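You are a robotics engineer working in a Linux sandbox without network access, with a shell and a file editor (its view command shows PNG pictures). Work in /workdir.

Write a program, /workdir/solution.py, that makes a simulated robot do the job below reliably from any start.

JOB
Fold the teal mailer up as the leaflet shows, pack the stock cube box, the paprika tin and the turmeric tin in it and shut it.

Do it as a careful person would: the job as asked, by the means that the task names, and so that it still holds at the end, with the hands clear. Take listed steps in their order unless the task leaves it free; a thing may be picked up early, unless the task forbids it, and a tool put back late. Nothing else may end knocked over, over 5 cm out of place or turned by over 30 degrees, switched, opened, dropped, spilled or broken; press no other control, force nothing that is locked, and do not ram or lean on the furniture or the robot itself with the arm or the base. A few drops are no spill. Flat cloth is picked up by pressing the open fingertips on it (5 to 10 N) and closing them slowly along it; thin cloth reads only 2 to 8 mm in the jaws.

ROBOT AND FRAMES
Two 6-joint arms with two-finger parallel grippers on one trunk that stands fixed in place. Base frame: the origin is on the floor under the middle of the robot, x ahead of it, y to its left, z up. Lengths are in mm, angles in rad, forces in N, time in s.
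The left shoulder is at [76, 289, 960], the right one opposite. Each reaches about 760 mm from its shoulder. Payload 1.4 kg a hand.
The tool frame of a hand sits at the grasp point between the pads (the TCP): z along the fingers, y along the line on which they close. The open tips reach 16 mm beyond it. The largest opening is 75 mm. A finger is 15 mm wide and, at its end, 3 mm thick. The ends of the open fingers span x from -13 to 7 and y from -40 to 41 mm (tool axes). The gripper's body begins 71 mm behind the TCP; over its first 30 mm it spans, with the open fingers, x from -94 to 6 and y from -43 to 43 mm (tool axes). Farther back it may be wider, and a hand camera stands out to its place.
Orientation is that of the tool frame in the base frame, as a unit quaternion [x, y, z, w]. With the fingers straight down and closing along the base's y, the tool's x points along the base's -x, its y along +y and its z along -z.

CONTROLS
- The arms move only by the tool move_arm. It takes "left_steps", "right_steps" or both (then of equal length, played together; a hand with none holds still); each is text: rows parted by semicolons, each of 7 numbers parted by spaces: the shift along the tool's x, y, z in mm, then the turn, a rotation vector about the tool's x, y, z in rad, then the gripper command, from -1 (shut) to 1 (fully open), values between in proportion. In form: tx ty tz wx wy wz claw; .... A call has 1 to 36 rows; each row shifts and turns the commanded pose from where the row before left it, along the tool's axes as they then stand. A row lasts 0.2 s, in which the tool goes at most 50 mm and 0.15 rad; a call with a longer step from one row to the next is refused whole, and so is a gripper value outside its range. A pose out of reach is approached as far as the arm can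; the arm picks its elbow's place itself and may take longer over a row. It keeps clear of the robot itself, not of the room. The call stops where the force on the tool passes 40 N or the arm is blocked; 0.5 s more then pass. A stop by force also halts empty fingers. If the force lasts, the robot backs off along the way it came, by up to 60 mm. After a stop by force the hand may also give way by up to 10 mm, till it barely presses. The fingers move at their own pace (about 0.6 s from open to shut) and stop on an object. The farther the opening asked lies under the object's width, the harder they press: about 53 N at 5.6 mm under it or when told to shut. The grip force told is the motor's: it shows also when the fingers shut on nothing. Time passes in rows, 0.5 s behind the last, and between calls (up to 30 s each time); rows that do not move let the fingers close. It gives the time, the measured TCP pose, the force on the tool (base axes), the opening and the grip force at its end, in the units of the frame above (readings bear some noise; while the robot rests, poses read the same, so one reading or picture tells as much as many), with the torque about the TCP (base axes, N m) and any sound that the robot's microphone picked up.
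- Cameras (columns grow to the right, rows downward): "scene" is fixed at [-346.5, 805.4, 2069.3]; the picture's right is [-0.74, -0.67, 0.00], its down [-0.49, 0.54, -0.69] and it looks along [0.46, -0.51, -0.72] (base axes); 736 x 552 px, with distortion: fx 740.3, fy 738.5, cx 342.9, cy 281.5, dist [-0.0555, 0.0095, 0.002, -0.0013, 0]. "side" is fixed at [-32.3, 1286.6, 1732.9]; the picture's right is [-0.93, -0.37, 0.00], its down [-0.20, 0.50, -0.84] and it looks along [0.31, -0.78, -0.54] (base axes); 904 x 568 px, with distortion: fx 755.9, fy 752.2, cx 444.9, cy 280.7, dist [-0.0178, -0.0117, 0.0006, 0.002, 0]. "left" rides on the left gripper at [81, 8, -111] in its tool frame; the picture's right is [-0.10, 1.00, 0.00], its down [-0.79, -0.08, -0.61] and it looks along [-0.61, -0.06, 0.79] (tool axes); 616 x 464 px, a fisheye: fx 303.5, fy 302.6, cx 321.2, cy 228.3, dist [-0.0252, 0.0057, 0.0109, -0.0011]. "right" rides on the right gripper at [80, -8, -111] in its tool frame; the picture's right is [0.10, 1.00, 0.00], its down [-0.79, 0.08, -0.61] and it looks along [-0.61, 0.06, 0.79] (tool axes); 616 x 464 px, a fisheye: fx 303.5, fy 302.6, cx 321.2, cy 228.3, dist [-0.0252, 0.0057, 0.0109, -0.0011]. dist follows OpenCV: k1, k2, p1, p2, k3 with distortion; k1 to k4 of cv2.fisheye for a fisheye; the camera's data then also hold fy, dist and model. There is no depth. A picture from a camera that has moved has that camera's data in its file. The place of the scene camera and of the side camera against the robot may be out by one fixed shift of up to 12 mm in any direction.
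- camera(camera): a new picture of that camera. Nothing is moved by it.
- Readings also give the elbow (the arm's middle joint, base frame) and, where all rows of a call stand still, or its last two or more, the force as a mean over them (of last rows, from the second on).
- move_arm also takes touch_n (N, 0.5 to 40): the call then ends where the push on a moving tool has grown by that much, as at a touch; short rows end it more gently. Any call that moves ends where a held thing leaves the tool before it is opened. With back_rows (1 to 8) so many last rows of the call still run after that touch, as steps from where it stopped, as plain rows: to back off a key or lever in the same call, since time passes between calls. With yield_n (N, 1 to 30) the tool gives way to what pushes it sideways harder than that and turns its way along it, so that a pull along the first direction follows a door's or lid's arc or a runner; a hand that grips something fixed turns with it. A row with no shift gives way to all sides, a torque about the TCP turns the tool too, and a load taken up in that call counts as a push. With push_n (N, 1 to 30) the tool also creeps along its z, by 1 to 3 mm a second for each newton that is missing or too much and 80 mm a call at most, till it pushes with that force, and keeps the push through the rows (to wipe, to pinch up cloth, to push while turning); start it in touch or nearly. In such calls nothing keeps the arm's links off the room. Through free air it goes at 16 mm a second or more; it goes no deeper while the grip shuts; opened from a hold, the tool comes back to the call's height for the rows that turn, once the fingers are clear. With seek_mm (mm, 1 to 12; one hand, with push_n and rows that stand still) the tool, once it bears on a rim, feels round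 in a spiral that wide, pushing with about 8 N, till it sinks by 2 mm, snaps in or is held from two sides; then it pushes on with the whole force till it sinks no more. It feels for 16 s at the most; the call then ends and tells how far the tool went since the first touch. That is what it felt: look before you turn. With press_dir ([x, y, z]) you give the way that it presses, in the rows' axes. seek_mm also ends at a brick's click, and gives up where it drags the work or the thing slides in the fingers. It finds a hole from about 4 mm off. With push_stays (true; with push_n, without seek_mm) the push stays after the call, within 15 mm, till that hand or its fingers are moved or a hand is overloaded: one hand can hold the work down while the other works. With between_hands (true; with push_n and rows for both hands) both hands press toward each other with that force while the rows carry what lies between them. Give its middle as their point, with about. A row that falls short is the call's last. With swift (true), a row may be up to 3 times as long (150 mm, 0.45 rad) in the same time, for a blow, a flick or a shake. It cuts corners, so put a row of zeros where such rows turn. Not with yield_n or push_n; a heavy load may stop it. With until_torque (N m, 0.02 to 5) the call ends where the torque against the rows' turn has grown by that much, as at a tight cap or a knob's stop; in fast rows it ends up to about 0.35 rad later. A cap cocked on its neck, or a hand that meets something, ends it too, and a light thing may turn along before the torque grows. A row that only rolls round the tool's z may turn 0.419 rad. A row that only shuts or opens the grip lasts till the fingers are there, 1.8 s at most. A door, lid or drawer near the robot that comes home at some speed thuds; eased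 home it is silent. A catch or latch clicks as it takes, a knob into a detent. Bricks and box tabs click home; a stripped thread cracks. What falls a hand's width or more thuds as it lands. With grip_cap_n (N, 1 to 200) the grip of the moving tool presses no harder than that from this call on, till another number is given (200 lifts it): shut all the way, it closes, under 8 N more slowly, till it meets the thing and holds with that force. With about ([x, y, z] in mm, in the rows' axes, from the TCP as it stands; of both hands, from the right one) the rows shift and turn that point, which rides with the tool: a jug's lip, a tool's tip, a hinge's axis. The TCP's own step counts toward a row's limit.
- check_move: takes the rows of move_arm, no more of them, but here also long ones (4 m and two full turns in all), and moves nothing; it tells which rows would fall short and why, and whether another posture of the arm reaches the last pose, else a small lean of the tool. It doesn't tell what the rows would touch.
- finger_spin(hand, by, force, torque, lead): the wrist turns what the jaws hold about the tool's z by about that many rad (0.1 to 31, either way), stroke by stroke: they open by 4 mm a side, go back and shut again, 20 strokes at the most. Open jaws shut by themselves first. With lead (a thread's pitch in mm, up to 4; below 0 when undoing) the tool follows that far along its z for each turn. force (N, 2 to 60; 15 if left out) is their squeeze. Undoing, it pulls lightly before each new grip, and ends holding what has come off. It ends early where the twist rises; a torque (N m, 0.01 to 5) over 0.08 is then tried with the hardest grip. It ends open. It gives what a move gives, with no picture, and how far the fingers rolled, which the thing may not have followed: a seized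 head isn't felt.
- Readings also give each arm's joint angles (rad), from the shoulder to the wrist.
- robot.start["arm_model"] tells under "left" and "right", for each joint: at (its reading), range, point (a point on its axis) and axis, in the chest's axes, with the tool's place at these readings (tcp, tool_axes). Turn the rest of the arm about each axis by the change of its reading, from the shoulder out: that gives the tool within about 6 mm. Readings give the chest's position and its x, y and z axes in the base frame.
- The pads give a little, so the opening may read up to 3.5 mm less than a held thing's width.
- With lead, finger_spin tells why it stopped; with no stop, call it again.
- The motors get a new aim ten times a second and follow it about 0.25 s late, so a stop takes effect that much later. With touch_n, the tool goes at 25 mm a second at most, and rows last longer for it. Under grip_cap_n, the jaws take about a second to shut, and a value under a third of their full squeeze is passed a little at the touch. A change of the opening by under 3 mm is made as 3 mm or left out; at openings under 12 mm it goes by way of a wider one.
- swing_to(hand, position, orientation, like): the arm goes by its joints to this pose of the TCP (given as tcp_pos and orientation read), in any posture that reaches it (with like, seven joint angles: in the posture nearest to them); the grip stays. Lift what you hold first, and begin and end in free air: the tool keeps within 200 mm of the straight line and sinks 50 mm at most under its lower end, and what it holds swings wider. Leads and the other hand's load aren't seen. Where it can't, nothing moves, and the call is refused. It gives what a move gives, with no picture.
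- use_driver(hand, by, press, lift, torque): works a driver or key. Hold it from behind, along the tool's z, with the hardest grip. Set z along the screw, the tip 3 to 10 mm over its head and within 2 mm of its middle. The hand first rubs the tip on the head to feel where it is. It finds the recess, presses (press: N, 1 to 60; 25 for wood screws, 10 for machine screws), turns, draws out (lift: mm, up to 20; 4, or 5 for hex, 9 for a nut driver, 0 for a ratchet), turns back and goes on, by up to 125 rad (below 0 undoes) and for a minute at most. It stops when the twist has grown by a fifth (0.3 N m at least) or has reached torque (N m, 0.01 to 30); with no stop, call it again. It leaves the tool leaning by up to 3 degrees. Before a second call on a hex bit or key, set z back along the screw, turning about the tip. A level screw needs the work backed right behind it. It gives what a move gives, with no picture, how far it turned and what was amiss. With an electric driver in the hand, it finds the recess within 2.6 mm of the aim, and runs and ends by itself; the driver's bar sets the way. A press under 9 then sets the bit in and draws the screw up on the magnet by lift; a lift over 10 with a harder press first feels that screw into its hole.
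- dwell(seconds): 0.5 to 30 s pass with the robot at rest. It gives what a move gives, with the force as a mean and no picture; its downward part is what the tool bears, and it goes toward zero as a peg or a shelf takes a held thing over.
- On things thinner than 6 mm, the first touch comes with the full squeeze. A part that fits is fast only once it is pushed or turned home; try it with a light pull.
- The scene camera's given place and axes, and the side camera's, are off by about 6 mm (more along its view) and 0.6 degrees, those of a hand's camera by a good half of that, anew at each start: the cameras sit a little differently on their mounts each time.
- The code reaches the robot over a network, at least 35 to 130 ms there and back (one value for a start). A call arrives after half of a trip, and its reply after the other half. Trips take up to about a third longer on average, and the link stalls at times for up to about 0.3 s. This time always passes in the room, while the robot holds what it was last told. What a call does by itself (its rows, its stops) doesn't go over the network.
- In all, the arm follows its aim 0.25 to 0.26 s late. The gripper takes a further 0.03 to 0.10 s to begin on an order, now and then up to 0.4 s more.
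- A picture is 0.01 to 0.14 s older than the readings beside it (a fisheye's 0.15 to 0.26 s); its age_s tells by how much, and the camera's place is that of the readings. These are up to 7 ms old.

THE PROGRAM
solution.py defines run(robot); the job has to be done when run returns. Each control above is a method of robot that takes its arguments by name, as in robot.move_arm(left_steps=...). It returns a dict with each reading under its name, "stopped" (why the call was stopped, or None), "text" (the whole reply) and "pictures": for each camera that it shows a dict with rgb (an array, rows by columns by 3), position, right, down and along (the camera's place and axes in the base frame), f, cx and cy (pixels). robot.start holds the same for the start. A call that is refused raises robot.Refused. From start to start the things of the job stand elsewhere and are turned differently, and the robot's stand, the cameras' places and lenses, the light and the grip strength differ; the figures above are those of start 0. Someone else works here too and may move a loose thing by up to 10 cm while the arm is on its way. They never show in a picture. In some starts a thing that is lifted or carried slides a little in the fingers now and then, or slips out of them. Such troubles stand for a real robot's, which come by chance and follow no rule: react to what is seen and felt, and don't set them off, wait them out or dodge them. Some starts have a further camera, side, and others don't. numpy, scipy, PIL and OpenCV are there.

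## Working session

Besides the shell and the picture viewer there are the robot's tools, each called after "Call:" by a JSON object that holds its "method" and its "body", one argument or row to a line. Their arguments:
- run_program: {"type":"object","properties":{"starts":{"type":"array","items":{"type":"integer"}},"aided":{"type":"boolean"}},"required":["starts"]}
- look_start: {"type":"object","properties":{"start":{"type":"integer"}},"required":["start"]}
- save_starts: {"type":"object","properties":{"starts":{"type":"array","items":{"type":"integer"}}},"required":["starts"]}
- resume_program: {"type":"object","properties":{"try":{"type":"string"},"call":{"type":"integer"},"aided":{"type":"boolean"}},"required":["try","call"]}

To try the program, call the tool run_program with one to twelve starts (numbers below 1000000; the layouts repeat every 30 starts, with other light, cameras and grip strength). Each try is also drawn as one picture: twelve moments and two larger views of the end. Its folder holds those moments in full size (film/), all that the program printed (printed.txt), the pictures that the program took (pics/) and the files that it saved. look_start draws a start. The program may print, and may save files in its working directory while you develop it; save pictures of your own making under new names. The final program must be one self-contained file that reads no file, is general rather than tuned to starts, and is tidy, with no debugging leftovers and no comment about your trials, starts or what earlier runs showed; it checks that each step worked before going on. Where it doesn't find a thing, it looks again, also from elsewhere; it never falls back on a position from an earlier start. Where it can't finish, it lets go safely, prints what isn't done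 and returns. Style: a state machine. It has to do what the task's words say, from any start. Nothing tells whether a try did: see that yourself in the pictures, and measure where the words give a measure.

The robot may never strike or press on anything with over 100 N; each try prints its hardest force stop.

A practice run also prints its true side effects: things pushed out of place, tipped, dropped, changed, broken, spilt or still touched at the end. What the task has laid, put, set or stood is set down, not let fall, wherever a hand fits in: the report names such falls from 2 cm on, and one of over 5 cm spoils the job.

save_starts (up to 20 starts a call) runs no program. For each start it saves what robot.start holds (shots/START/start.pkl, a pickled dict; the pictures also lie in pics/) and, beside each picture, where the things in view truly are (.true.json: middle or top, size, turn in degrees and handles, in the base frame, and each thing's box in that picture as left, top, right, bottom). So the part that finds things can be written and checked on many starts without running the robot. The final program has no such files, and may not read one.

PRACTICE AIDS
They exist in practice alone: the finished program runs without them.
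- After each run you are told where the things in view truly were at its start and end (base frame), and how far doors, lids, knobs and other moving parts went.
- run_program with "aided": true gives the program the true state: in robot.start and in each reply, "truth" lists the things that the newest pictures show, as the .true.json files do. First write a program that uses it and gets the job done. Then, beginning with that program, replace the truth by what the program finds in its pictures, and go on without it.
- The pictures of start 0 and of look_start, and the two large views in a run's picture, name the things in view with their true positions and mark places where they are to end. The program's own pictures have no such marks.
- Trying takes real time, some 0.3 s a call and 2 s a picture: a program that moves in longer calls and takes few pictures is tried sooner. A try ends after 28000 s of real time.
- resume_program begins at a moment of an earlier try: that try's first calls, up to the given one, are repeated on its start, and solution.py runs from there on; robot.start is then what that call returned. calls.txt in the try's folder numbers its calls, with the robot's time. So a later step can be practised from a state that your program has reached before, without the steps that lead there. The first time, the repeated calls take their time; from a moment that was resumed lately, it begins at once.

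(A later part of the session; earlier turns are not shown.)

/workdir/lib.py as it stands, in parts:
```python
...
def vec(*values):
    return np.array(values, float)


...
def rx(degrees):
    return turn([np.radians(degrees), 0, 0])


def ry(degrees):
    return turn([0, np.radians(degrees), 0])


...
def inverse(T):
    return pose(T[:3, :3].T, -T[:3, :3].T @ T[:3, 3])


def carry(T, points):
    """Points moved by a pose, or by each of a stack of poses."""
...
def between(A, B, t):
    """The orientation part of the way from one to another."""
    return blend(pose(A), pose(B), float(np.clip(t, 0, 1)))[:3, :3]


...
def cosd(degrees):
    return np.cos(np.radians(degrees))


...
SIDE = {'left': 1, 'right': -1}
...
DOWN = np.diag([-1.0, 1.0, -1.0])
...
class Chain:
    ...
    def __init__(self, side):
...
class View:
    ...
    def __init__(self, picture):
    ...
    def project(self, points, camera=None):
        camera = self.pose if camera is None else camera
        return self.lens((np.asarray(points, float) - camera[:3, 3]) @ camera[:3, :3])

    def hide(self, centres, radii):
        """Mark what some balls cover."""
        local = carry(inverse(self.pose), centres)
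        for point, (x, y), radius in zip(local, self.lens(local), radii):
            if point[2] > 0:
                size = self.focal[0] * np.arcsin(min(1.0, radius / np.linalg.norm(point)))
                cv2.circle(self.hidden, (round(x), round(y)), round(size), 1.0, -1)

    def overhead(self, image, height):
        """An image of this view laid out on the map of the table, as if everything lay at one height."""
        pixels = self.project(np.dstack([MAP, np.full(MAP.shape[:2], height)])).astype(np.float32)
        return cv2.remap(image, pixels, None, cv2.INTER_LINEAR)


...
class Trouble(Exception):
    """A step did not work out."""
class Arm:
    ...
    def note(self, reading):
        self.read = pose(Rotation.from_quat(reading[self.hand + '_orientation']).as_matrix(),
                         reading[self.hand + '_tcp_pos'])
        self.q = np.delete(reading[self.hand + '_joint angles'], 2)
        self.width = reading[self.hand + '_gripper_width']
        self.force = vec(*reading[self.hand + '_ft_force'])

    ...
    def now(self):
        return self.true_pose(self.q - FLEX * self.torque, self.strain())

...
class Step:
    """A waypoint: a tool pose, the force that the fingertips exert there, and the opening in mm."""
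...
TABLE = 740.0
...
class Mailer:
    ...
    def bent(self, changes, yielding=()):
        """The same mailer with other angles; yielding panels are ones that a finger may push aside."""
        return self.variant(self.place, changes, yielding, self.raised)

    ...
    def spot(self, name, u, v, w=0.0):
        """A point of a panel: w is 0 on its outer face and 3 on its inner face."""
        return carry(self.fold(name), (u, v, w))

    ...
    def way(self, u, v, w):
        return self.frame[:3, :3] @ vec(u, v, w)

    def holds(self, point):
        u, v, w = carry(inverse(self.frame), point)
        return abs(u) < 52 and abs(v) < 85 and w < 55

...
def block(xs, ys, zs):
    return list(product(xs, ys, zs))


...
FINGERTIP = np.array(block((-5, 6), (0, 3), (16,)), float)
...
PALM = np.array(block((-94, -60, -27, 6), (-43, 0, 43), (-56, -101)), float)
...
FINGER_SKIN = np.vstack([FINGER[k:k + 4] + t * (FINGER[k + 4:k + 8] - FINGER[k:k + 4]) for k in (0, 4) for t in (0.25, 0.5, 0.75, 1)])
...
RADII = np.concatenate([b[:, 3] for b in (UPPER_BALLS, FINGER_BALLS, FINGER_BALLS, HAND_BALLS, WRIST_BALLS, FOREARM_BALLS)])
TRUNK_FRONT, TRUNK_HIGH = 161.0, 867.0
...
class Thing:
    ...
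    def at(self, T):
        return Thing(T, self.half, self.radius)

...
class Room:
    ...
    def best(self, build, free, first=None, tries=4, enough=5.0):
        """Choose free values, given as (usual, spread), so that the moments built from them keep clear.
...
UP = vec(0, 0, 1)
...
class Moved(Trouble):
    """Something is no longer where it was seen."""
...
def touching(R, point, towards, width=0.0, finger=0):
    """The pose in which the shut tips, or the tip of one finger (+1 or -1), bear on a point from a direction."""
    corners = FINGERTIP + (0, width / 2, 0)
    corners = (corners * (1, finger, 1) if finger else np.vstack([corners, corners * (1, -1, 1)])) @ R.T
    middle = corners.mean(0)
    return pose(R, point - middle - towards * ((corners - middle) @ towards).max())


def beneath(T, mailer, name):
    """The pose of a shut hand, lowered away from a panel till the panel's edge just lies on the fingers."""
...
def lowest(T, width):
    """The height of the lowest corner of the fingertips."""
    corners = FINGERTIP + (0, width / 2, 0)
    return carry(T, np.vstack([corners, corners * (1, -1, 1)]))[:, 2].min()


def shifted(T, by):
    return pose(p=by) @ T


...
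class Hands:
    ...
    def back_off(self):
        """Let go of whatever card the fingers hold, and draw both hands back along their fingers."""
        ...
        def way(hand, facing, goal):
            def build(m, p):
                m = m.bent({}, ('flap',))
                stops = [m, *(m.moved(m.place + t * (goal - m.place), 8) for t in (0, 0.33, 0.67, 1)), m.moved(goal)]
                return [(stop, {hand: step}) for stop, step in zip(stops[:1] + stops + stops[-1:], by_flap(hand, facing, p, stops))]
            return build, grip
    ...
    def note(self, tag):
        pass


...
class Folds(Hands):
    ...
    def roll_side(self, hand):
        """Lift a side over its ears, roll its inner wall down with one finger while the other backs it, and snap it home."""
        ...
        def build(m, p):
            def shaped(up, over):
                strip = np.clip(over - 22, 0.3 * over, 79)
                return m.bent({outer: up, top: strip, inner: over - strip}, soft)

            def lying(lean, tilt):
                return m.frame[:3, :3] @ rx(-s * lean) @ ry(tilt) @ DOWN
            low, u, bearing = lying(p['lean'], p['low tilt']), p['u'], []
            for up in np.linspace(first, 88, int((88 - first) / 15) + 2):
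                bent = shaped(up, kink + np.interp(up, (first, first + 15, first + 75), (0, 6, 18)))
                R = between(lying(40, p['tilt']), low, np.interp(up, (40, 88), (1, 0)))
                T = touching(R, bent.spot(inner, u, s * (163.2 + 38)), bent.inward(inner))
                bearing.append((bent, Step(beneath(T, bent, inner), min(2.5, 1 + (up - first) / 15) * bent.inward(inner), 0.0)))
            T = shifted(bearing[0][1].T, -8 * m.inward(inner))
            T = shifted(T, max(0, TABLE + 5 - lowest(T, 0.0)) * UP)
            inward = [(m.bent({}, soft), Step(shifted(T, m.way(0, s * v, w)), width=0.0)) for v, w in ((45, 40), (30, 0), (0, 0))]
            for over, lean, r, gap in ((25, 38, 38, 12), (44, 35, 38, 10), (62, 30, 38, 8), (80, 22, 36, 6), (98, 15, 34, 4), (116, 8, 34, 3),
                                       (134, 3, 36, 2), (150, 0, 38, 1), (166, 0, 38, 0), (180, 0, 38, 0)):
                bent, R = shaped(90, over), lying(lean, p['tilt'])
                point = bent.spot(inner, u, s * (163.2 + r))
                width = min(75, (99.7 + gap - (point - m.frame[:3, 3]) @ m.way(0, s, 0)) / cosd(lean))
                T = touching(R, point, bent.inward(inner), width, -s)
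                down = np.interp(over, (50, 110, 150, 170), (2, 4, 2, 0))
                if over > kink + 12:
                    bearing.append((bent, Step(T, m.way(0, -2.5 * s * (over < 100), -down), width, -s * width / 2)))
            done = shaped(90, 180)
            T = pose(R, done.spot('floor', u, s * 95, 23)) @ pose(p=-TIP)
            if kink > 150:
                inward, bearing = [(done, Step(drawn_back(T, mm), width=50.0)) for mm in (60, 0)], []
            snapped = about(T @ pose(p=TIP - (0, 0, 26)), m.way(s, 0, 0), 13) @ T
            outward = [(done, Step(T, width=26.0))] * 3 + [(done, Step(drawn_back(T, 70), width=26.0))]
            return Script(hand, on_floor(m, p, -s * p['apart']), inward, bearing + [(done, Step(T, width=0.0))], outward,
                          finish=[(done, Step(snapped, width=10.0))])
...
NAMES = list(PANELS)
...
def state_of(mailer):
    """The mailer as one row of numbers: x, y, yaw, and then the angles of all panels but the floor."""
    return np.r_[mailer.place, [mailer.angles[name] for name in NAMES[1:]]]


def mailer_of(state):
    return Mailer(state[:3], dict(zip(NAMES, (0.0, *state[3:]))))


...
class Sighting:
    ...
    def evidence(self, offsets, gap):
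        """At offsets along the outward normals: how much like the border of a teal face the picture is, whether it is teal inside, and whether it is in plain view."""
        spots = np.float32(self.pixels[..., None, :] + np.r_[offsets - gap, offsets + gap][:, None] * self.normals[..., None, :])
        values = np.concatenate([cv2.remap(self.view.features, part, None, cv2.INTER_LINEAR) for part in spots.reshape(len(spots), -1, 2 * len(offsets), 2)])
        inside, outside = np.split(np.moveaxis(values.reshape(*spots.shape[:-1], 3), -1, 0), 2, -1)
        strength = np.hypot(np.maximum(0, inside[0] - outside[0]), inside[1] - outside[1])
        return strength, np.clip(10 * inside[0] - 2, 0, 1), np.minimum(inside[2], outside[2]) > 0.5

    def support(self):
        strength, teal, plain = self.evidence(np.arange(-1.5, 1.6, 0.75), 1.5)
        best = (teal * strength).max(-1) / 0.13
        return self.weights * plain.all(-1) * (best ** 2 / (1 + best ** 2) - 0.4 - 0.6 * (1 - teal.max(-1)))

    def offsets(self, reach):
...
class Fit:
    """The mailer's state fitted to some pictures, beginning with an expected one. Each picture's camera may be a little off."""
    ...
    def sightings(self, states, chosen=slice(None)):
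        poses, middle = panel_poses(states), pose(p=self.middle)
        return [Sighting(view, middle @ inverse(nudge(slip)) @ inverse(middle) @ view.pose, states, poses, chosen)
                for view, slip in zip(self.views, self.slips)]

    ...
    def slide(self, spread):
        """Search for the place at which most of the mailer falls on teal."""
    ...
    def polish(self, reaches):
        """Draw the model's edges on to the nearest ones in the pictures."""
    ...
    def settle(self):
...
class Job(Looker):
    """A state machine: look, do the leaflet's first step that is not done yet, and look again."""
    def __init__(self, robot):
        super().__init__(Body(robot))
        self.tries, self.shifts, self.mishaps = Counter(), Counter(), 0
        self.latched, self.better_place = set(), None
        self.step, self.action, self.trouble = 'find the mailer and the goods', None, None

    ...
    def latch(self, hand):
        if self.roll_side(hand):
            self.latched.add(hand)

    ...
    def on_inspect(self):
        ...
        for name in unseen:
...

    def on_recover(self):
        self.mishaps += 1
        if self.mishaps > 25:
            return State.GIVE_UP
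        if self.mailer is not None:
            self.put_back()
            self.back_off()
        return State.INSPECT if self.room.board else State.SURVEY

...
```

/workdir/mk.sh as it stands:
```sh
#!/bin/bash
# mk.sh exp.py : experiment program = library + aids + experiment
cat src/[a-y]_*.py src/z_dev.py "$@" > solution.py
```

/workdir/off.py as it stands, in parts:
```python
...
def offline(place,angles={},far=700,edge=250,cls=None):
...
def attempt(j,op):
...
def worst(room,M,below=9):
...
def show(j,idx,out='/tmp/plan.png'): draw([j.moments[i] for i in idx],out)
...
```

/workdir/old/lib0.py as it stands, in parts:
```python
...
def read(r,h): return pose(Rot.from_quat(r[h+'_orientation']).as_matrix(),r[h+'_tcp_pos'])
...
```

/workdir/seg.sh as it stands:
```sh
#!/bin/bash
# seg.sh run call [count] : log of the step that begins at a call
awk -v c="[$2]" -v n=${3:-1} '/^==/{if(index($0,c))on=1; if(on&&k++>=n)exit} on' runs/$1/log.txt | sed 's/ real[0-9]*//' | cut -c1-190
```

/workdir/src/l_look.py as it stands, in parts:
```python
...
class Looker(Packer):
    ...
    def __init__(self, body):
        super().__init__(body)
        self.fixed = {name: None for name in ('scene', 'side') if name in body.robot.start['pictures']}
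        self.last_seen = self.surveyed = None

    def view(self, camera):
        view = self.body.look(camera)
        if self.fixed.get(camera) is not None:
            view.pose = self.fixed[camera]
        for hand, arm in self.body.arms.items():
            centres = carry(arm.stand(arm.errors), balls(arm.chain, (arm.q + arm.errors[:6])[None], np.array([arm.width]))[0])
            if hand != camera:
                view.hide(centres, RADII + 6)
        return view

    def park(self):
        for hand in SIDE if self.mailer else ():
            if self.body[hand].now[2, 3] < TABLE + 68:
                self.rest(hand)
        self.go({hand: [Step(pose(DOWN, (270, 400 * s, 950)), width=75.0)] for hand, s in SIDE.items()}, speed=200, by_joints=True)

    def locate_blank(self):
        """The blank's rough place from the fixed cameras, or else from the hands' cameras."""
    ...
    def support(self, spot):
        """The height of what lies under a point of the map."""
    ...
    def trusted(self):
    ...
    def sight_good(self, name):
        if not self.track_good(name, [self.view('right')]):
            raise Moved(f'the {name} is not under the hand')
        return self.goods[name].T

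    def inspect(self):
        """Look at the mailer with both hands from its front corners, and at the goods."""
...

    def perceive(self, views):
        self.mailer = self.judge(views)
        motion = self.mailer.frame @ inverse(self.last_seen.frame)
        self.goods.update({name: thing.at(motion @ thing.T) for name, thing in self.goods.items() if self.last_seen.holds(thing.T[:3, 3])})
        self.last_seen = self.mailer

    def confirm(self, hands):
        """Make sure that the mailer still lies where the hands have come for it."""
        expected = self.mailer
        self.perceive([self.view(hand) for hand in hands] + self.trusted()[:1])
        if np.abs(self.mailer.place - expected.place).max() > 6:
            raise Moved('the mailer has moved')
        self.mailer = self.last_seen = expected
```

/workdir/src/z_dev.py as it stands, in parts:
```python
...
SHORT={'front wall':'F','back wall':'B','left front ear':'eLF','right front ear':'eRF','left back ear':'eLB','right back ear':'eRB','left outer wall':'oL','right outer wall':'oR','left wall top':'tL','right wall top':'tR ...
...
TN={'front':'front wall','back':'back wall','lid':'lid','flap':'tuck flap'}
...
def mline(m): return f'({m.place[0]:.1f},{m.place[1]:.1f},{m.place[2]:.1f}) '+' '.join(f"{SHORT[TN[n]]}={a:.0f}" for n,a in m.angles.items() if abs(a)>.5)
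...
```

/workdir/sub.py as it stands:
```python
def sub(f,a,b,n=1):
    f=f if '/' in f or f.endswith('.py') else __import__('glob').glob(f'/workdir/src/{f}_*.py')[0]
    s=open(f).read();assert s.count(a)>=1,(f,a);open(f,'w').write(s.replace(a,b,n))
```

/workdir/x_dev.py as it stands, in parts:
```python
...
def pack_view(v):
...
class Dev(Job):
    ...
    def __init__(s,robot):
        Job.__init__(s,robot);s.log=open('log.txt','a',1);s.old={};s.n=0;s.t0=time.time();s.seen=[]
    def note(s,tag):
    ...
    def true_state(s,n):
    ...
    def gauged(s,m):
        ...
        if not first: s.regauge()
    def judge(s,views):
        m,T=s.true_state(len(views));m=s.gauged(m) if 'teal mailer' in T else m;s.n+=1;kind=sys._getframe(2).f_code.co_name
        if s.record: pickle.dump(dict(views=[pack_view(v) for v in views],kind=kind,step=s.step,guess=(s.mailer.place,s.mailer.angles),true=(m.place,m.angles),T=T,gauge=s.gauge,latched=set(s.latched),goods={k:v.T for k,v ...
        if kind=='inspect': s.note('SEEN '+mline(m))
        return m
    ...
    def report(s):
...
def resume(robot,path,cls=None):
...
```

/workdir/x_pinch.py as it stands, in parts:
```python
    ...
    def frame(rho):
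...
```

View /tmp/v.png

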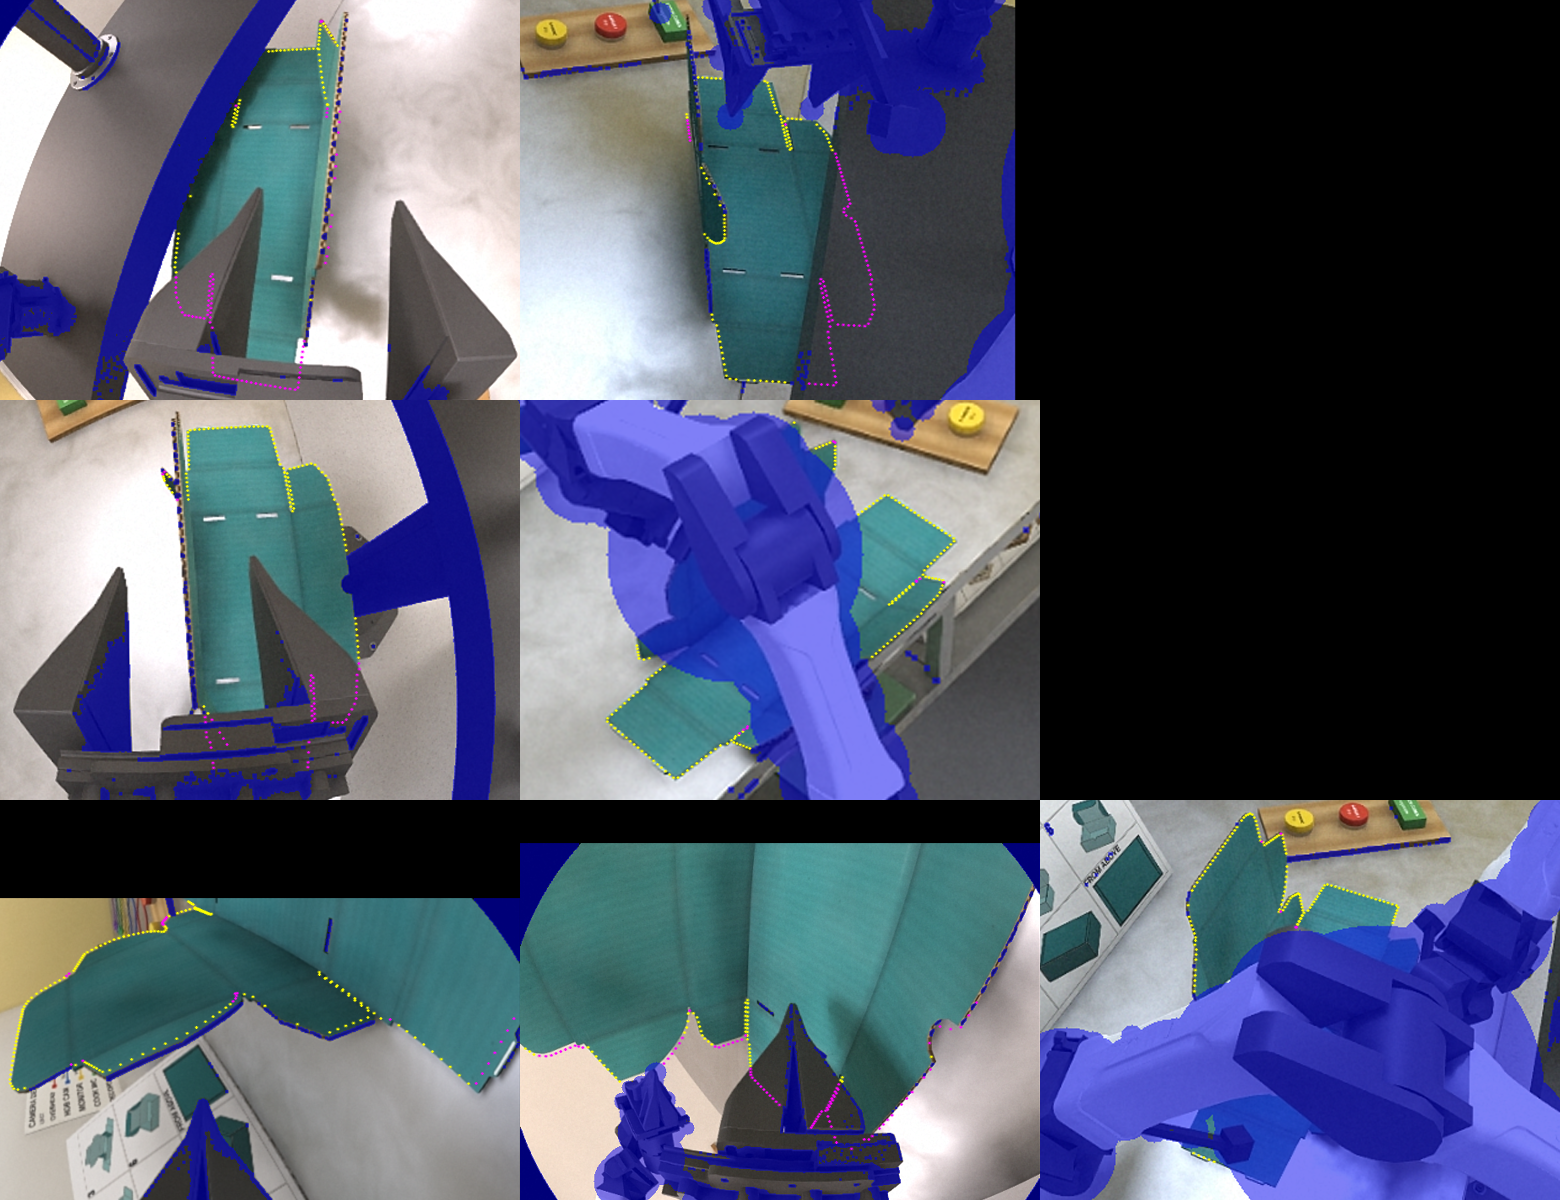

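```bash
cd /workdir; python3 - <<'EOF'
import sys;sys.path.insert(0,'/workdir')
from sub import sub
sub('b','''    def overhead(self''','''    def hide_solid(self, corners):
        outline = cv2.convexHull(np.int32(self.project(corners)))
        cv2.polylines(cv2.fillConvexPoly(self.hidden, outline, 1.0), [outline], True, 1.0, 9)

    def overhead(self''')
sub('l','''            if hand != camera:
                view.hide(centres, RADII + 6)
''','''            if hand != camera:
                view.hide(centres, RADII + 6)
            else:
                finger = np.vstack([FINGERTIP, FINGER_SKIN]) + (0, arm.width / 2, 0)
                for part in (finger, finger * (1, -1, 1), PALM * (1, 1.7, 1)):
                    view.hide_solid(carry(arm.now, part))
        if camera in self.fixed:
            view.hide_solid(block((0, TRUNK_FRONT), (-400, 400), (TRUNK_HIGH - 40, TRUNK_HIGH)))
        if self.taken_at is not None:
            view.hide(self.body['right'].now[None, :3, 3], [48])
''')
s=open('src/l_look.py').read()
i=s.index('    def perceive(self');s=s[:i]+'''    def judge(self, views):
        """The state of the mailer that the pictures bear out best. The search begins with what is expected, and widens."""
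        expected, near, far = self.mailer, vec(15, 15, 6), vec(60, 60, 15)
        known = {name: expected.angles[name] for hand in self.latched for name in NAMES if re.match(f'{hand} (top|inner|.*ear)', name)}
        before = expected.bent({**self.last_seen.angles, **known})
        starts = [(expected, near), (before, near), (expected, far), (before, far)]
        starts += [(before.bent({name: angle}), near * 2) for name, angle in product(('back', 'lid'), (75, 50, 25, 0, 90))]
        found = []
        for start, spread in starts:
            fit = Fit(views, start, known)
            fit.slide(spread)
            fit.settle()
            found.append((fit.share(), mailer_of(fit.state)))
            if found[-1][0] > 0.64:
                break
        share, mailer = max(found, key=lambda end: end[0])
        self.note(f'judged {share:.2f} after {len(found)}')
        if share < 0.4:
            raise Trouble('the mailer is not to be made out')
        return mailer

    def perceive(self, views):
        """Take in the mailer as it is seen. What lies in it has moved with it."""
        self.mailer = self.judge(views)
        motion = self.mailer.frame @ inverse(self.last_seen.frame)
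        self.goods.update({name: thing.at(motion @ thing.T) for name, thing in self.goods.items() if self.last_seen.holds(thing.T[:3, 3])})
        self.latched = {hand for hand in self.latched if self.mailer.angles[f'{hand} outer'] > 70}
        self.last_seen = self.mailer

    def confirm(self):
        """Make sure that the mailer still lies where the hands have come for it."""
        self.compare([self.view(hand) for hand in SIDE] + self.trusted()[:1])

    def compare(self, views):
        fit = Fit(views, self.mailer, NAMES)
        fit.polish((10, 6, 4, 3))
        self.note(f'confirmed {fit.share():.2f} {(fit.state - fit.expected)[:3]}')
        if fit.share() < 0.25 or np.linalg.norm((fit.state - fit.expected)[:3] * (1, 1, 1.5)) > 6:
            raise Moved('the mailer has moved')
'''
s=s.replace("        self.last_seen = self.surveyed = None\n","        self.last_seen = self.surveyed = None\n        self.latched = set()\n")
open('src/l_look.py','w').write(s)
sub('m',"self.latched, self.better_place = set(), None\n        self.step, self.action, self.trouble = 'find the mailer and the goods', None, None","self.step, self.action = 'find the mailer and the goods', None\n        self.better_place = self.trouble = None")
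sub('k','''    def support(self):
        """The evidence for the state, and the most that there could be."""
        seen = self.sightings(self.state[None])
        return sum(each.support().sum() for each in seen), sum(0.6 * (each.weights * each.evidence(np.zeros(1), 3)[2][..., 0]).sum() for each in seen)
''','''    def share(self):
        """The evidence for the state as a share of the most that there could be."""
        seen = self.sightings(self.state[None])
        most = sum(0.6 * (each.weights * each.evidence(np.zeros(1), 3)[2][..., 0]).sum() for each in seen)
        return sum(each.support().sum() for each in seen) / (most + 1)
''')
sub('k','''                break
        return self
''','''                break
''')
import re,glob
for f in glob.glob('src/[ghj]_*.py'):
    s=open(f).read();s=re.sub(r'self\.confirm\([^\n]*\)','self.confirm()',s).replace('def confirm(self, hands):','def confirm(self):');open(f,'w').write(s)
EOF
./seg.sh 085_start26 417; ./seg.sh 085_start0 407 | tail -22
```

```text
== roll the right side in [417] t776
  plan 0.2 m7.6 48 -8 -30 0 -1 43 -86 -7 31
  1.0 lag[3 2 0] P[0 0 1] H17 s1 M(406,55,-1)
  2.0 lag[3 -1 2] P[0 1 2] H15 s1 oR=22 tR=4 iR=4
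  3.0 lag[2 -3 2] P[1 2 2] H16 s1 oR=33 tR=7 iR=6
  4.0 lag[0 -2 0] P[1 2 2] H16 s1 oR=50
  5.0 lag[0 -1 1] P[1 2 1] H14 s1 M(407,55,-1) oR=62
  6.0 lag[2 -3 1] P[1 2 1] H14 s1 eRB=87 oR=76
  7.0 lag[1 -1 2] P[1 2 0] H14 s1 eRF=89 eRB=89 oR=89
  8.0 lag[0 3 8] P[1 2 -1] H16 s0 w36/37 eRF=90 eRB=91 oR=90 tR=11 iR=9
  9.0 lag[-2 3 6] P[1 3 -0] H15 s0 w48/48 eRF=98 eRB=106 oR=92 tR=26 iR=13
  10.0 lag[0 -6 1] P[0 4 -1] H14 s1 w54/54 tR=46 iR=12
  11.0 lag[1 -7 -0] P[0 4 -2] H16 s1 w54/52 B=83 eRF=99 eRB=105 tR=61 iR=13
  12.0 lag[0 -8 -1] P[0 3 -3] H16 s1 w48/48 F=79 eRF=100 eRB=104 tR=68 iR=24
  13.0 lag[-2 -2 4] P[0 -1 -3] H15 s1 w43/43 eRF=96 eRB=91 oR=90 tR=62 iR=59
  14.0 lag[-3 -1 1] P[0 -1 -1] H15 s1 w36/37 eRF=94 eRB=90 tR=59 iR=76
  15.0 lag[-4 -1 -4] P[0 0 -1] H15 s1 w29/30 eRF=93 tR=55 iR=91
  16.0 lag[-4 -1 -7] P[-1 0 0] H16 s1 w20/19 eRF=92 eRB=92 oR=91 tR=54 iR=105
  17.0 lag[-5 -3 -9] P[-1 0 -0] H13 s1 w16/10 F=80 eRF=90 eRB=90 oR=90 tR=53 iR=112
  17.9 lag[-4 -4 -9] P[-2 -1 -1] H14 s0 w14/1 tR=54 iR=116
  18.0 lag[-5 -2 -8] P[-2 -1 -2] H16 s1 F=81 tR=56 iR=121
  squeezed w8.4 F=82 tR=57 iR=122
  rocked 7 w9.7 tR=59 iR=120
  rocked 13 w12.4 tR=60 iR=119
  rocked 19 w15.9 tR=61
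  rocked 25 w17.8
  held
  SEEN (410.4,62.1,-0.1) F=82 B=83 eLF=88 eRF=87 eLB=83 eRB=85 oL=1 oR=51 tR=33 iR=70 wL=19 eRF=87 eRB=85 oR=51 tR=33 iR=70
  9.0 lag[-1 0 0] P[0 2 -1] H15 s0 w48/48 tR=27 iR=13
  10.0 lag[1 -3 -1] P[0 2 -1] H16 s0 w54/54 tR=46
  11.0 lag[0 -2 -2] P[0 2 -2] H14 s1 w54/52 tR=59 iR=16
  12.0 lag[0 -4 -4] P[0 2 -3] H15 s1 w49/48 tR=67 iR=23
  13.0 lag[0 -1 1] P[0 -1 -3] H14 s0 w43/43 B=83 eRB=91 tR=82 iR=31
  14.0 lag[-2 -1 -2] P[0 -1 -2] H14 s0 w35/37 B=84 eRB=89 oR=89 tR=90 iR=40
  15.0 lag[-3 0 -5] P[0 -1 -2] H16 s0 w29/30 B=85 eRB=90 oR=90 tR=92 iR=52
  16.0 lag[-5 0 -6] P[-1 -1 -1] H15 s1 w20/19 eRB=91 tR=93 iR=67
  17.0 lag[-3 -4 -10] P[-1 -1 -1] H16 s1 w16/10 B=84 eRB=90 tR=82 iR=84
  17.8 lag[-6 -3 -9] P[-2 -1 -2] H15 s1 w16/2 iR=85
  18.0 lag[-4 -5 -10] P[-2 -2 -3] H15 s1 tR=81 iR=86
  18.0 lag[-4 -4 -9] P[-2 -2 -3] H14 s1 tR=80
  18.0 lag[-4 -4 -9] P[-3 -2 -4] H16 s1
  18.0 lag[-4 -4 -9] P[-3 -2 -5] H14 s1 iR=87
  18.0 lag[-4 -4 -9] P[-3 -3 -5] H15 s1 tR=79 iR=88
  18.0 lag[-5 -4 -9] P[-3 -3 -6] H16 s1
  squeezed w14.3 tR=75 iR=94
  squeezed w11.9 tR=70 iR=103
  rocked 7 w9.7 tR=71 iR=109
  rocked 13 w12.2 tR=80 iR=101 heard: click, click
  held
  SEEN (412.3,64.9,3.5) F=88 B=88 lid=-1 eLF=87 eRF=90 eLB=86 eRB=90 oR=90 tR=79 iR=100 wL=24 M(419,61,2) F=88 tR=79 iR=100
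```

```bash
cd /workdir; python3 - <<'EOF'
import sys;sys.path.insert(0,'/workdir')
from sub import sub
s=open('src/h_folds.py').read()
i=s.index("            def shaped(up, over):");j=s.index("            done = shaped(90, 180)")
s=s[:i]+'''            def shaped(up, over):
                strip = np.interp(over, (0, 30, 80, 114, 146, 180), (0, 15, 66, 92, 90, 79))
                return m.bent({outer: up, top: strip, inner: over - strip}, soft)

            def lying(lean, tilt):
                return m.frame[:3, :3] @ rx(-s * lean) @ ry(tilt) @ DOWN
            low, u, bearing, sprung = lying(p['lean'], p['low tilt']), p['u'], [], kink > 45
            for up in np.linspace(first, 88, int((88 - first) / 15) + 2):
                if sprung:
                    bent = m.bent({outer: up}, soft)
                    T = touching(lying(max(38, 100 - up), p['tilt']), bent.spot(outer, u, s * (98.2 + 42)), bent.inward(outer), 75.0, s)
                    bearing.append((bent, Step(T, min(3.0, 1 + (up - first) / 15) * bent.inward(outer), 75.0, s * 37.5)))
                else:
                    bent = shaped(up, kink + np.interp(up, (first, first + 15, first + 75), (0, 6, 18)))
                    R = between(lying(40, p['tilt']), low, np.interp(up, (40, 88), (1, 0)))
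                    T = touching(R, bent.spot(inner, u, s * (163.2 + 38)), bent.inward(inner))
                    bearing.append((bent, Step(beneath(T, bent, inner), min(2.5, 1 + (up - first) / 15) * bent.inward(inner), 0.0)))
            T = shifted(bearing[0][1].T, -8 * m.inward(outer if sprung else inner))
            T = shifted(T, max(0, TABLE + 5 - lowest(T, 75.0 * sprung)) * UP)
            inward = [(m.bent({}, soft), Step(shifted(T, m.way(0, s * v, w)), width=75.0 * sprung)) for v, w in ((45, 40), (30, 12 * sprung), (0, 0))]
            for over, lean, r, gap in ((25, 38, 38, 12), (44, 35, 35, 10), (62, 31, 28, 8), (80, 26, 21, 5), (98, 20, 17, 3), (114, 12, 17, 2),
                                       (130, 5, 20, 1), (144, 0, 28, 1), (154, 0, 38, 1), (166, 0, 40, 0), (180, 0, 39, 0)):
                bent, R = shaped(90, over), lying(lean, p['tilt'])
                point = bent.spot(inner, u, s * (163.2 + r - 8 * (sprung and r < 25)))
                width = min(75, (99.7 + gap - (point - m.frame[:3, 3]) @ m.way(0, s, 0)) / cosd(lean))
                T = touching(R, point, bent.inward(inner), width, -s)
                down = np.interp(over, (50, 80, 115, 154, 180), (2, 5, 8, 7, 4))
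                if over > min(kink + 12, 100 if sprung else 180):
                    bearing.append((bent, Step(T, m.way(0, -2.5 * s * (over < 100), -down), width, -s * width / 2)))
'''+s[j:]
open('src/h_folds.py','w').write(s)
s=open('x_dev.py').read()
i=s.index("    def judge(s,views):");j=s.index("    def on_recover")
s=s[:i]+'''    def keep(s,views,kind,m=None):
        t,T=s.true_state(len(views));t=s.gauged(t) if 'teal mailer' in T else t
        if s.record: pickle.dump(dict(views=[pack_view(v) for v in views],kind=kind,step=s.step,guess=(s.mailer.place,s.mailer.angles),seen=(s.last_seen.place,s.last_seen.angles),true=(t.place,t.angles),T=T,gauge=s.gauge,latched=set(s.latched),goods={k:v.T for k,v in s.goods.items()}),open(f'rec_{s.body.robot.n:04d}.pkl','wb'))
        return t
    def judge(s,views):
        t=s.keep(views,'inspect');m=Job.judge(s,views);x,y=state_of(m),state_of(t);e=x-y
        s.note('SEEN '+mline(m)+(f' ERR({e[0]:.0f},{e[1]:.0f},{e[2]:.0f}) '+' '.join(f"{SHORT[TN[n]]}:{a:.0f}/{b:.0f}" for n,a,b in zip(NAMES[1:],x[3:],y[3:]) if abs(a-b)>4) if s.aided else ''))
        return m
    def compare(s,views):
        try: Job.compare(s,views)
        except Moved: s.keep(views,'confirm');raise
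'''+s[j:]
s=s.replace("Job.__init__(s,robot);","Job.__init__(s,robot);s.aided=bool(robot.start.get('truth'));")
open('x_dev.py','w').write(s)
EOF
cat > r1.py <<'EOF'
def run(robot):
    j=resume(robot,'085_start26/ck_0417.pkl');j.aided=True
    try:
        for k in range(2):
            j.on_inspect();j.step='roll';j.may_move=False
            try: j.latch('right')
            except Trouble as t: j.note(f'TROUBLE {t}');j.back_off()
            if j.latched: break
        j.on_inspect()
    except Exception:
        import traceback;print(traceback.format_exc()[-900:])
    j.report()
EOF
./mk.sh x_dev.py r1.py; cat src/[a-y]_*.py > lib.py; cat > /tmp/t4.py <<'EOF'
exec(open('/workdir/off.py').read())
for A in ({**EARS,'right outer':10},{**EARS,'right outer':51,'right top':33,'right inner':70}):
    j=offline((410,62,0),A);j.may_move=False;print(attempt(j,lambda j:j.roll_side('right')),worst(j.room,j.moments),len(j.moments))
show(j,[0,2,5,6,7])
EOF
python3 /tmp/t4.py
```

```text
   plan 5.9 m4.5 49 -17 -33 1 -14 48 -73 -10 26
ok l:card=5@1 r:table=7@3 arms=9@22 27
   plan 3.5 m5.3 46 -10 -28 -3 4 47 -95 -11 28
ok l:card=6@1 arms=5@14 19
```

View /tmp/plan.png

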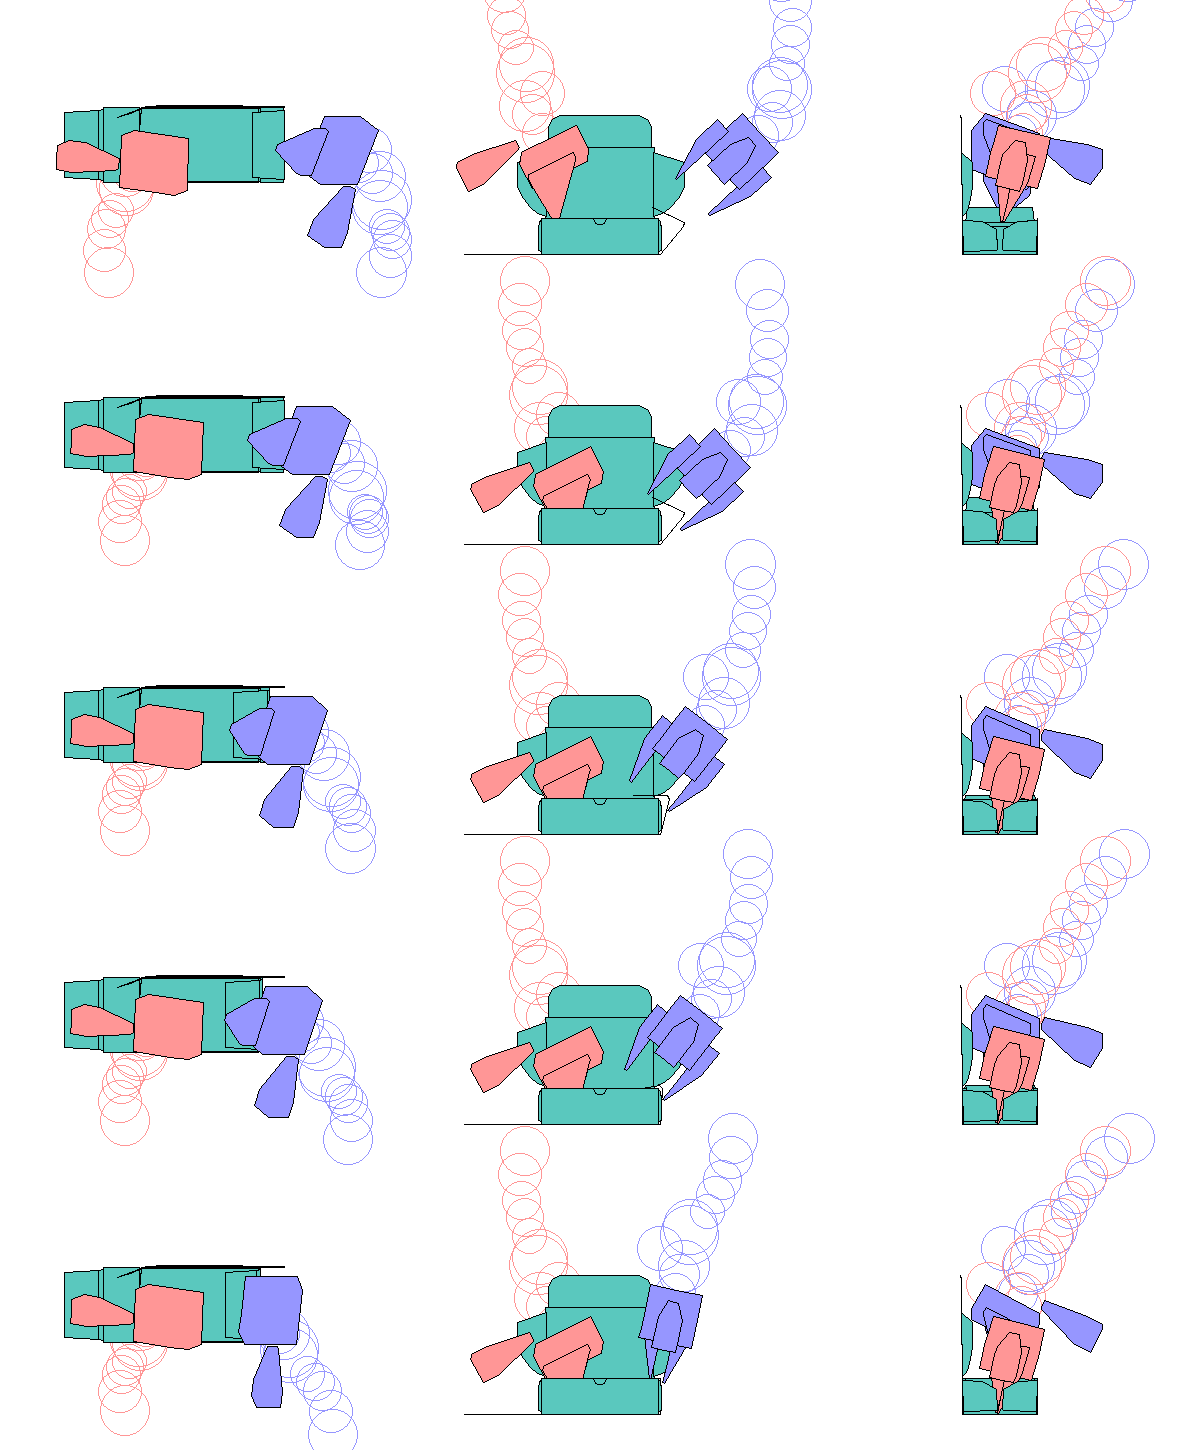

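Call:
{"method": "resume_program", "body": {
  "try": "085_start26",
  "call": 417,
  "aided": true
}}

```text
start 26: the program ran to its end; ended at 896 s after 85 calls; force stops 0; side effects: none; picture: runs/086_start26/film.png
truly, at the start (base frame, mm): teal mailer middle [318.0, -35.0, 741.0], turned -96.0 degrees; stock cube box middle [397.0, -356.0, 762.0], turned 123.0 degrees; teal mailer inside top [322.0, -35.0, 743.0], turned -96.0 degrees; paprika tin middle [468.0, -310.0, 762.0], turned 123.0 degrees; turmeric tin middle [539.0, -264.0, 762.0], turned 123.0 degrees; teal mailer front wall middle [231.0, -26.0, 741.0], turned to 0.0 degrees (shut 90.0, open 0.0); teal mailer left front ear middle [245.0, 95.0, 741.0], turned to -0.0 degrees (shut 90.0, open 0.0); teal mailer left outer wall middle [332.0, 92.0, 741.0], turned to -0.0 degrees (shut 90.0, open 0.0); teal mailer back wall middle [406.0, -44.0, 741.0], turned to -0.0 degrees (shut 90.0, open 0.0); teal mailer right front ear middle [219.0, -146.0, 741.0], turned to -0.0 degrees (shut 90.0, open 0.0); teal mailer left wall top middle [335.0, 124.0, 741.0], turned to 0.0 degrees (shut 90.0, open 0.0); teal mailer right outer wall middle [305.0, -162.0, 741.0], turned to -0.0 degrees (shut 90.0, open 0.0); teal mailer left back ear middle [417.0, 76.0, 741.0], turned to 0.0 degrees (shut 90.0, open 0.0); teal mailer left inner wall middle [338.0, 156.0, 741.0], turned to 0.0 degrees (shut 90.0, open 0.0); teal mailer right wall top middle [301.0, -194.0, 741.0], turned to 0.0 degrees (shut 90.0, open 0.0); teal mailer right back ear middle [392.0, -164.0, 741.0], turned to 0.0 degrees (shut 90.0, open 0.0)
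truly, at the end (base frame, mm): teal mailer middle [408.0, 38.0, 741.0], turned -93.0 degrees; stock cube box middle [397.0, -356.0, 762.0], turned 123.0 degrees; teal mailer inside top [412.0, 37.0, 743.0], turned -93.0 degrees; paprika tin middle [468.0, -310.0, 762.0], turned 123.0 degrees; turmeric tin middle [539.0, -264.0, 762.0], turned 123.0 degrees; teal mailer tuck flap middle [486.0, 33.0, 939.0], turned to 0.0 degrees (shut 90.0, open 0.0); teal mailer left lid wing middle [477.0, 141.0, 858.0], turned to 19.1 degrees (shut 90.0, open 0.0); teal mailer right lid wing middle [472.0, -74.0, 858.0], turned to -0.2 degrees (shut 90.0, open 0.0); teal mailer lid middle [478.0, 34.0, 856.0], turned to -0.2 degrees (shut 90.0, open 0.0); teal mailer right inner wall middle [402.0, -71.0, 806.0], turned to 71.0 degrees (shut 90.0, open 0.0); teal mailer right wall top middle [401.0, -97.0, 791.0], turned to 31.4 degrees (shut 90.0, open 0.0); teal mailer left front ear middle [377.0, 135.0, 772.0], turned to 88.2 degrees (shut 90.0, open 0.0); teal mailer right front ear middle [367.0, -56.0, 772.0], turned to 87.3 degrees (shut 90.0, open 0.0); teal mailer front wall middle [346.0, 41.0, 770.0], turned to 83.2 degrees (shut 90.0, open 0.0); teal mailer left back ear middle [450.0, 134.0, 771.0], turned to 82.9 degrees (shut 90.0, open 0.0); teal mailer right outer wall middle [402.0, -79.0, 764.0], turned to 51.8 degrees (shut 90.0, open 0.0)
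truly, parts that move: teal mailer front wall turns from 90 (shut) to 0 (open) degrees: 0 at the start, 0 to 140.1 on the way, 83.2 at the end; teal mailer left front ear turns from 90 (shut) to 0 (open) degrees: -0 at the start, -11.2 to 150.7 on the way, 88.2 at the end; teal mailer left outer wall turns from 90 (shut) to 0 (open) degrees: -0 at the start, -0 to 3 on the way, 0.6 at the end; teal mailer back wall turns from 90 (shut) to 0 (open) degrees: -0 at the start, -0.1 to 155.6 on the way, 84.7 at the end; teal mailer right front ear turns from 90 (shut) to 0 (open) degrees: -0 at the start, -11.2 to 148.8 on the way, 87.3 at the end; teal mailer left wall top turns from 90 (shut) to 0 (open) degrees: 0 at the start, 0 to 0.1 on the way, 0 at the end; teal mailer right outer wall turns from 90 (shut) to 0 (open) degrees: -0 at the start, -0 to 91.2 on the way, 51.8 at the end; teal mailer left back ear turns from 90 (shut) to 0 (open) degrees: 0 at the start, -54.5 to 142.3 on the way, 82.9 at the end
{'raise the back wall': 3, 'raise the front wall': 2} shifts 4 mishaps 2 end at roll the right side in (412.2,43.3,-2.6) F=83 B=85 lid=-1 flap=1 eLF=89 eRF=89 eLB=83 eRB=87 oR=50 tL=3 tR=59 iL=-3 iR=45 wL=19
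```

```bash
cd /workdir; cut -c1-170 runs/086_start26/log.txt
```

```text
  judged 0.78 after 1 M(406,56,-1) F=78 eLF=88 eRF=87 eLB=83 eRB=85 oR=10 wL=19
  SEEN (409.4,62.6,-0.1) F=78 B=84 lid=-1 flap=2 eLF=89 eRF=87 eLB=84 eRB=85 oR=10 tL=1 iL=1 wL=19 ERR(1,0,-1) 
== roll the right side in [423] t780 real11
  plan 0.2 m8.9 48 -8 -30 0 -1 42 -87 -6 31
  confirmed 0.79 [0.9 0.1 -0.1] B=84
  1.0 lag[3 2 0] P[0 0 1] H16 s0 M(406,55,-1)
  2.0 lag[2 0 2] P[0 1 2] H14 s1 oR=22 tR=4 iR=4
  3.0 lag[2 -4 0] P[1 2 2] H15 s1 oR=35 tR=8 iR=6
  4.0 lag[2 -2 1] P[1 2 1] H16 s1 oR=49 tR=7
  5.0 lag[1 -3 1] P[1 2 1] H15 s1 oR=63
  6.0 lag[0 -2 1] P[1 2 1] H15 s1 eRB=87 oR=77
  7.0 lag[-2 0 1] P[1 2 0] H16 s1 eRF=90 eRB=90 oR=90
  8.0 lag[-1 -2 -0] P[1 2 -1] H13 s1 w38/38 eRF=91 eRB=91 tR=13 iR=12
  9.0 lag[0 -6 -0] P[0 2 -1] H14 s1 w46/47 eRF=93 eRB=95 oR=91 tR=31 iR=14
  10.0 lag[0 -9 -2] P[0 2 -2] H16 s1 w46/45 M(407,55,-1) eRF=94 tR=47
  11.0 lag[-3 -6 -2] P[0 1 -4] H16 s1 w37/37 eRF=98 eRB=98 tR=62 iR=12
  12.0 lag[-3 -4 -0] P[0 1 -6] H15 s1 w31/30 M(407,56,-1) F=79 eRF=100 tR=70 iR=23
  13.0 lag[-4 0 7] P[-1 -2 -8] H15 s1 w25/27 B=83 eRF=94 eRB=90 oR=90 tR=60 iR=76
  14.0 lag[-4 0 9] P[-1 -2 -7] H15 s1 w26/26 eRF=92 tR=59 iR=88
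  15.0 lag[-4 2 6] P[-1 -2 -5] H14 s1 w26/27 F=80 eRF=90 eRB=89 oR=89 tR=57 iR=96
  16.0 lag[-2 2 6] P[-2 -1 -4] H17 s1 w26/27 eRF=89 tR=55 iR=104
  17.0 lag[0 0 3] P[-2 2 -3] H17 s1 w18/19 F=81 eRF=90 eRB=90 oR=90 tR=57 iR=112
  18.0 lag[-1 -3 3] P[-1 3 -3] H14 s2 w10/10 M(407,55,-1) F=82 tR=58 iR=120
  19.0 lag[1 -1 4] P[-1 2 1] H15 s1 tR=59 iR=121
  squeezed w8.4 iR=120
  rocked 7 w9.7 tR=60 iR=119
  rocked 13 w13.5 tR=61 iR=118
  rocked 19 w18.1 tR=62
  rocked 25 w21.6 iR=117
  held
  judged 0.74 after 1 M(407,54,-1) eRF=87 oR=52 tR=34 iR=70
  SEEN (410.4,60.5,-0.8) F=82 B=84 lid=-1 flap=2 eLF=89 eRF=89 eLB=83 eRB=85 oR=50 tL=1 tR=58 iL=-1 iR=46 wL=18 ERR(1,-1,-1) tR:58/34 iR:46/70
== roll the right side in [466] t841 real113
  plan 1.2 m7.9 48 -8 -28 0 -1 49 -66 -11 29
  confirmed 0.77 [-0.1 1.3 0.1]
  1.0 lag[-1 -1 -2] P[0 1 1] H16 s1 eRB=85 oR=56
  2.0 lag[1 -3 -3] P[0 2 0] H16 s0 eRB=86 oR=68
  3.0 lag[1 -1 -1] P[0 2 0] H16 s1 eRB=87 oR=77
  4.0 lag[2 0 -0] P[0 2 -0] H15 s1 eRF=89 eRB=89 oR=87
  5.0 lag[6 -7 6] P[0 0 -9] H15 s1 w41/20 F=85 eRF=109 eRB=88 oR=84 tR=15 iR=100
  6.0 lag[6 -9 4] P[1 -1 -7] H16 s1 w36/20 F=89 eRF=121 eRB=96 oR=91 tR=6 iR=109
  7.0 lag[6 -6 -12] P[2 -2 -6] H16 s0 w35/27 F=90 eRF=119 eRB=99 iR=111
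  7.8 lag[6 -5 -20] P[2 -2 -6] H15 s0 w34/27 eRF=117 eRB=98 tR=4 iR=114
  8.0 lag[6 -4 -23] P[3 -3 -9] H13 s1 w34/27 eRF=116 iR=115
  8.2 lag[3 16 21] P[3 -5 -8] H16 s1 w26/26 M(408,54,-1) F=89 B=85 eRF=90 eRB=90 oR=90 tR=59 iR=120
  9.2 lag[2 9 18] P[3 -1 -3] H14 s0 w18/18 M(408,53,-1) iR=119
  10.2 lag[4 0 11] P[3 1 1] H15 s5 w9/8 M(407,49,743,-2,t1) F=88 iR=121
  11.0 lag[7 2 5] P[3 1 5] H13 s12 M(408,41,747,-3,t3) oL=3
  squeezed w8.9 M(407,37,743,-4,t1) oL=2 tR=60 iR=120
  rocked 7 w9.2 M(407,37,-4)
  rocked 13 w12.2 M(408,37,742,-4,t1) tR=61 iR=119
  rocked 19 w16.5 M(408,37,743,-3,t1) F=89 tR=62 iR=117
  rocked 25 w22.1 M(408,37,742,-4) tR=63
  held
  judged 0.73 after 1 M(408,38,-3) F=83 eRF=87 oR=52 tR=31 iR=71
  SEEN (412.2,43.3,-2.6) F=83 B=85 lid=-1 flap=1 eLF=89 eRF=89 eLB=83 eRB=87 oR=50 tL=3 tR=59 iL=-3 iR=45 wL=19 ERR(1,-2,-1) tR:59/31 iR:45/71
== roll the right side in [502] t896 real202
```

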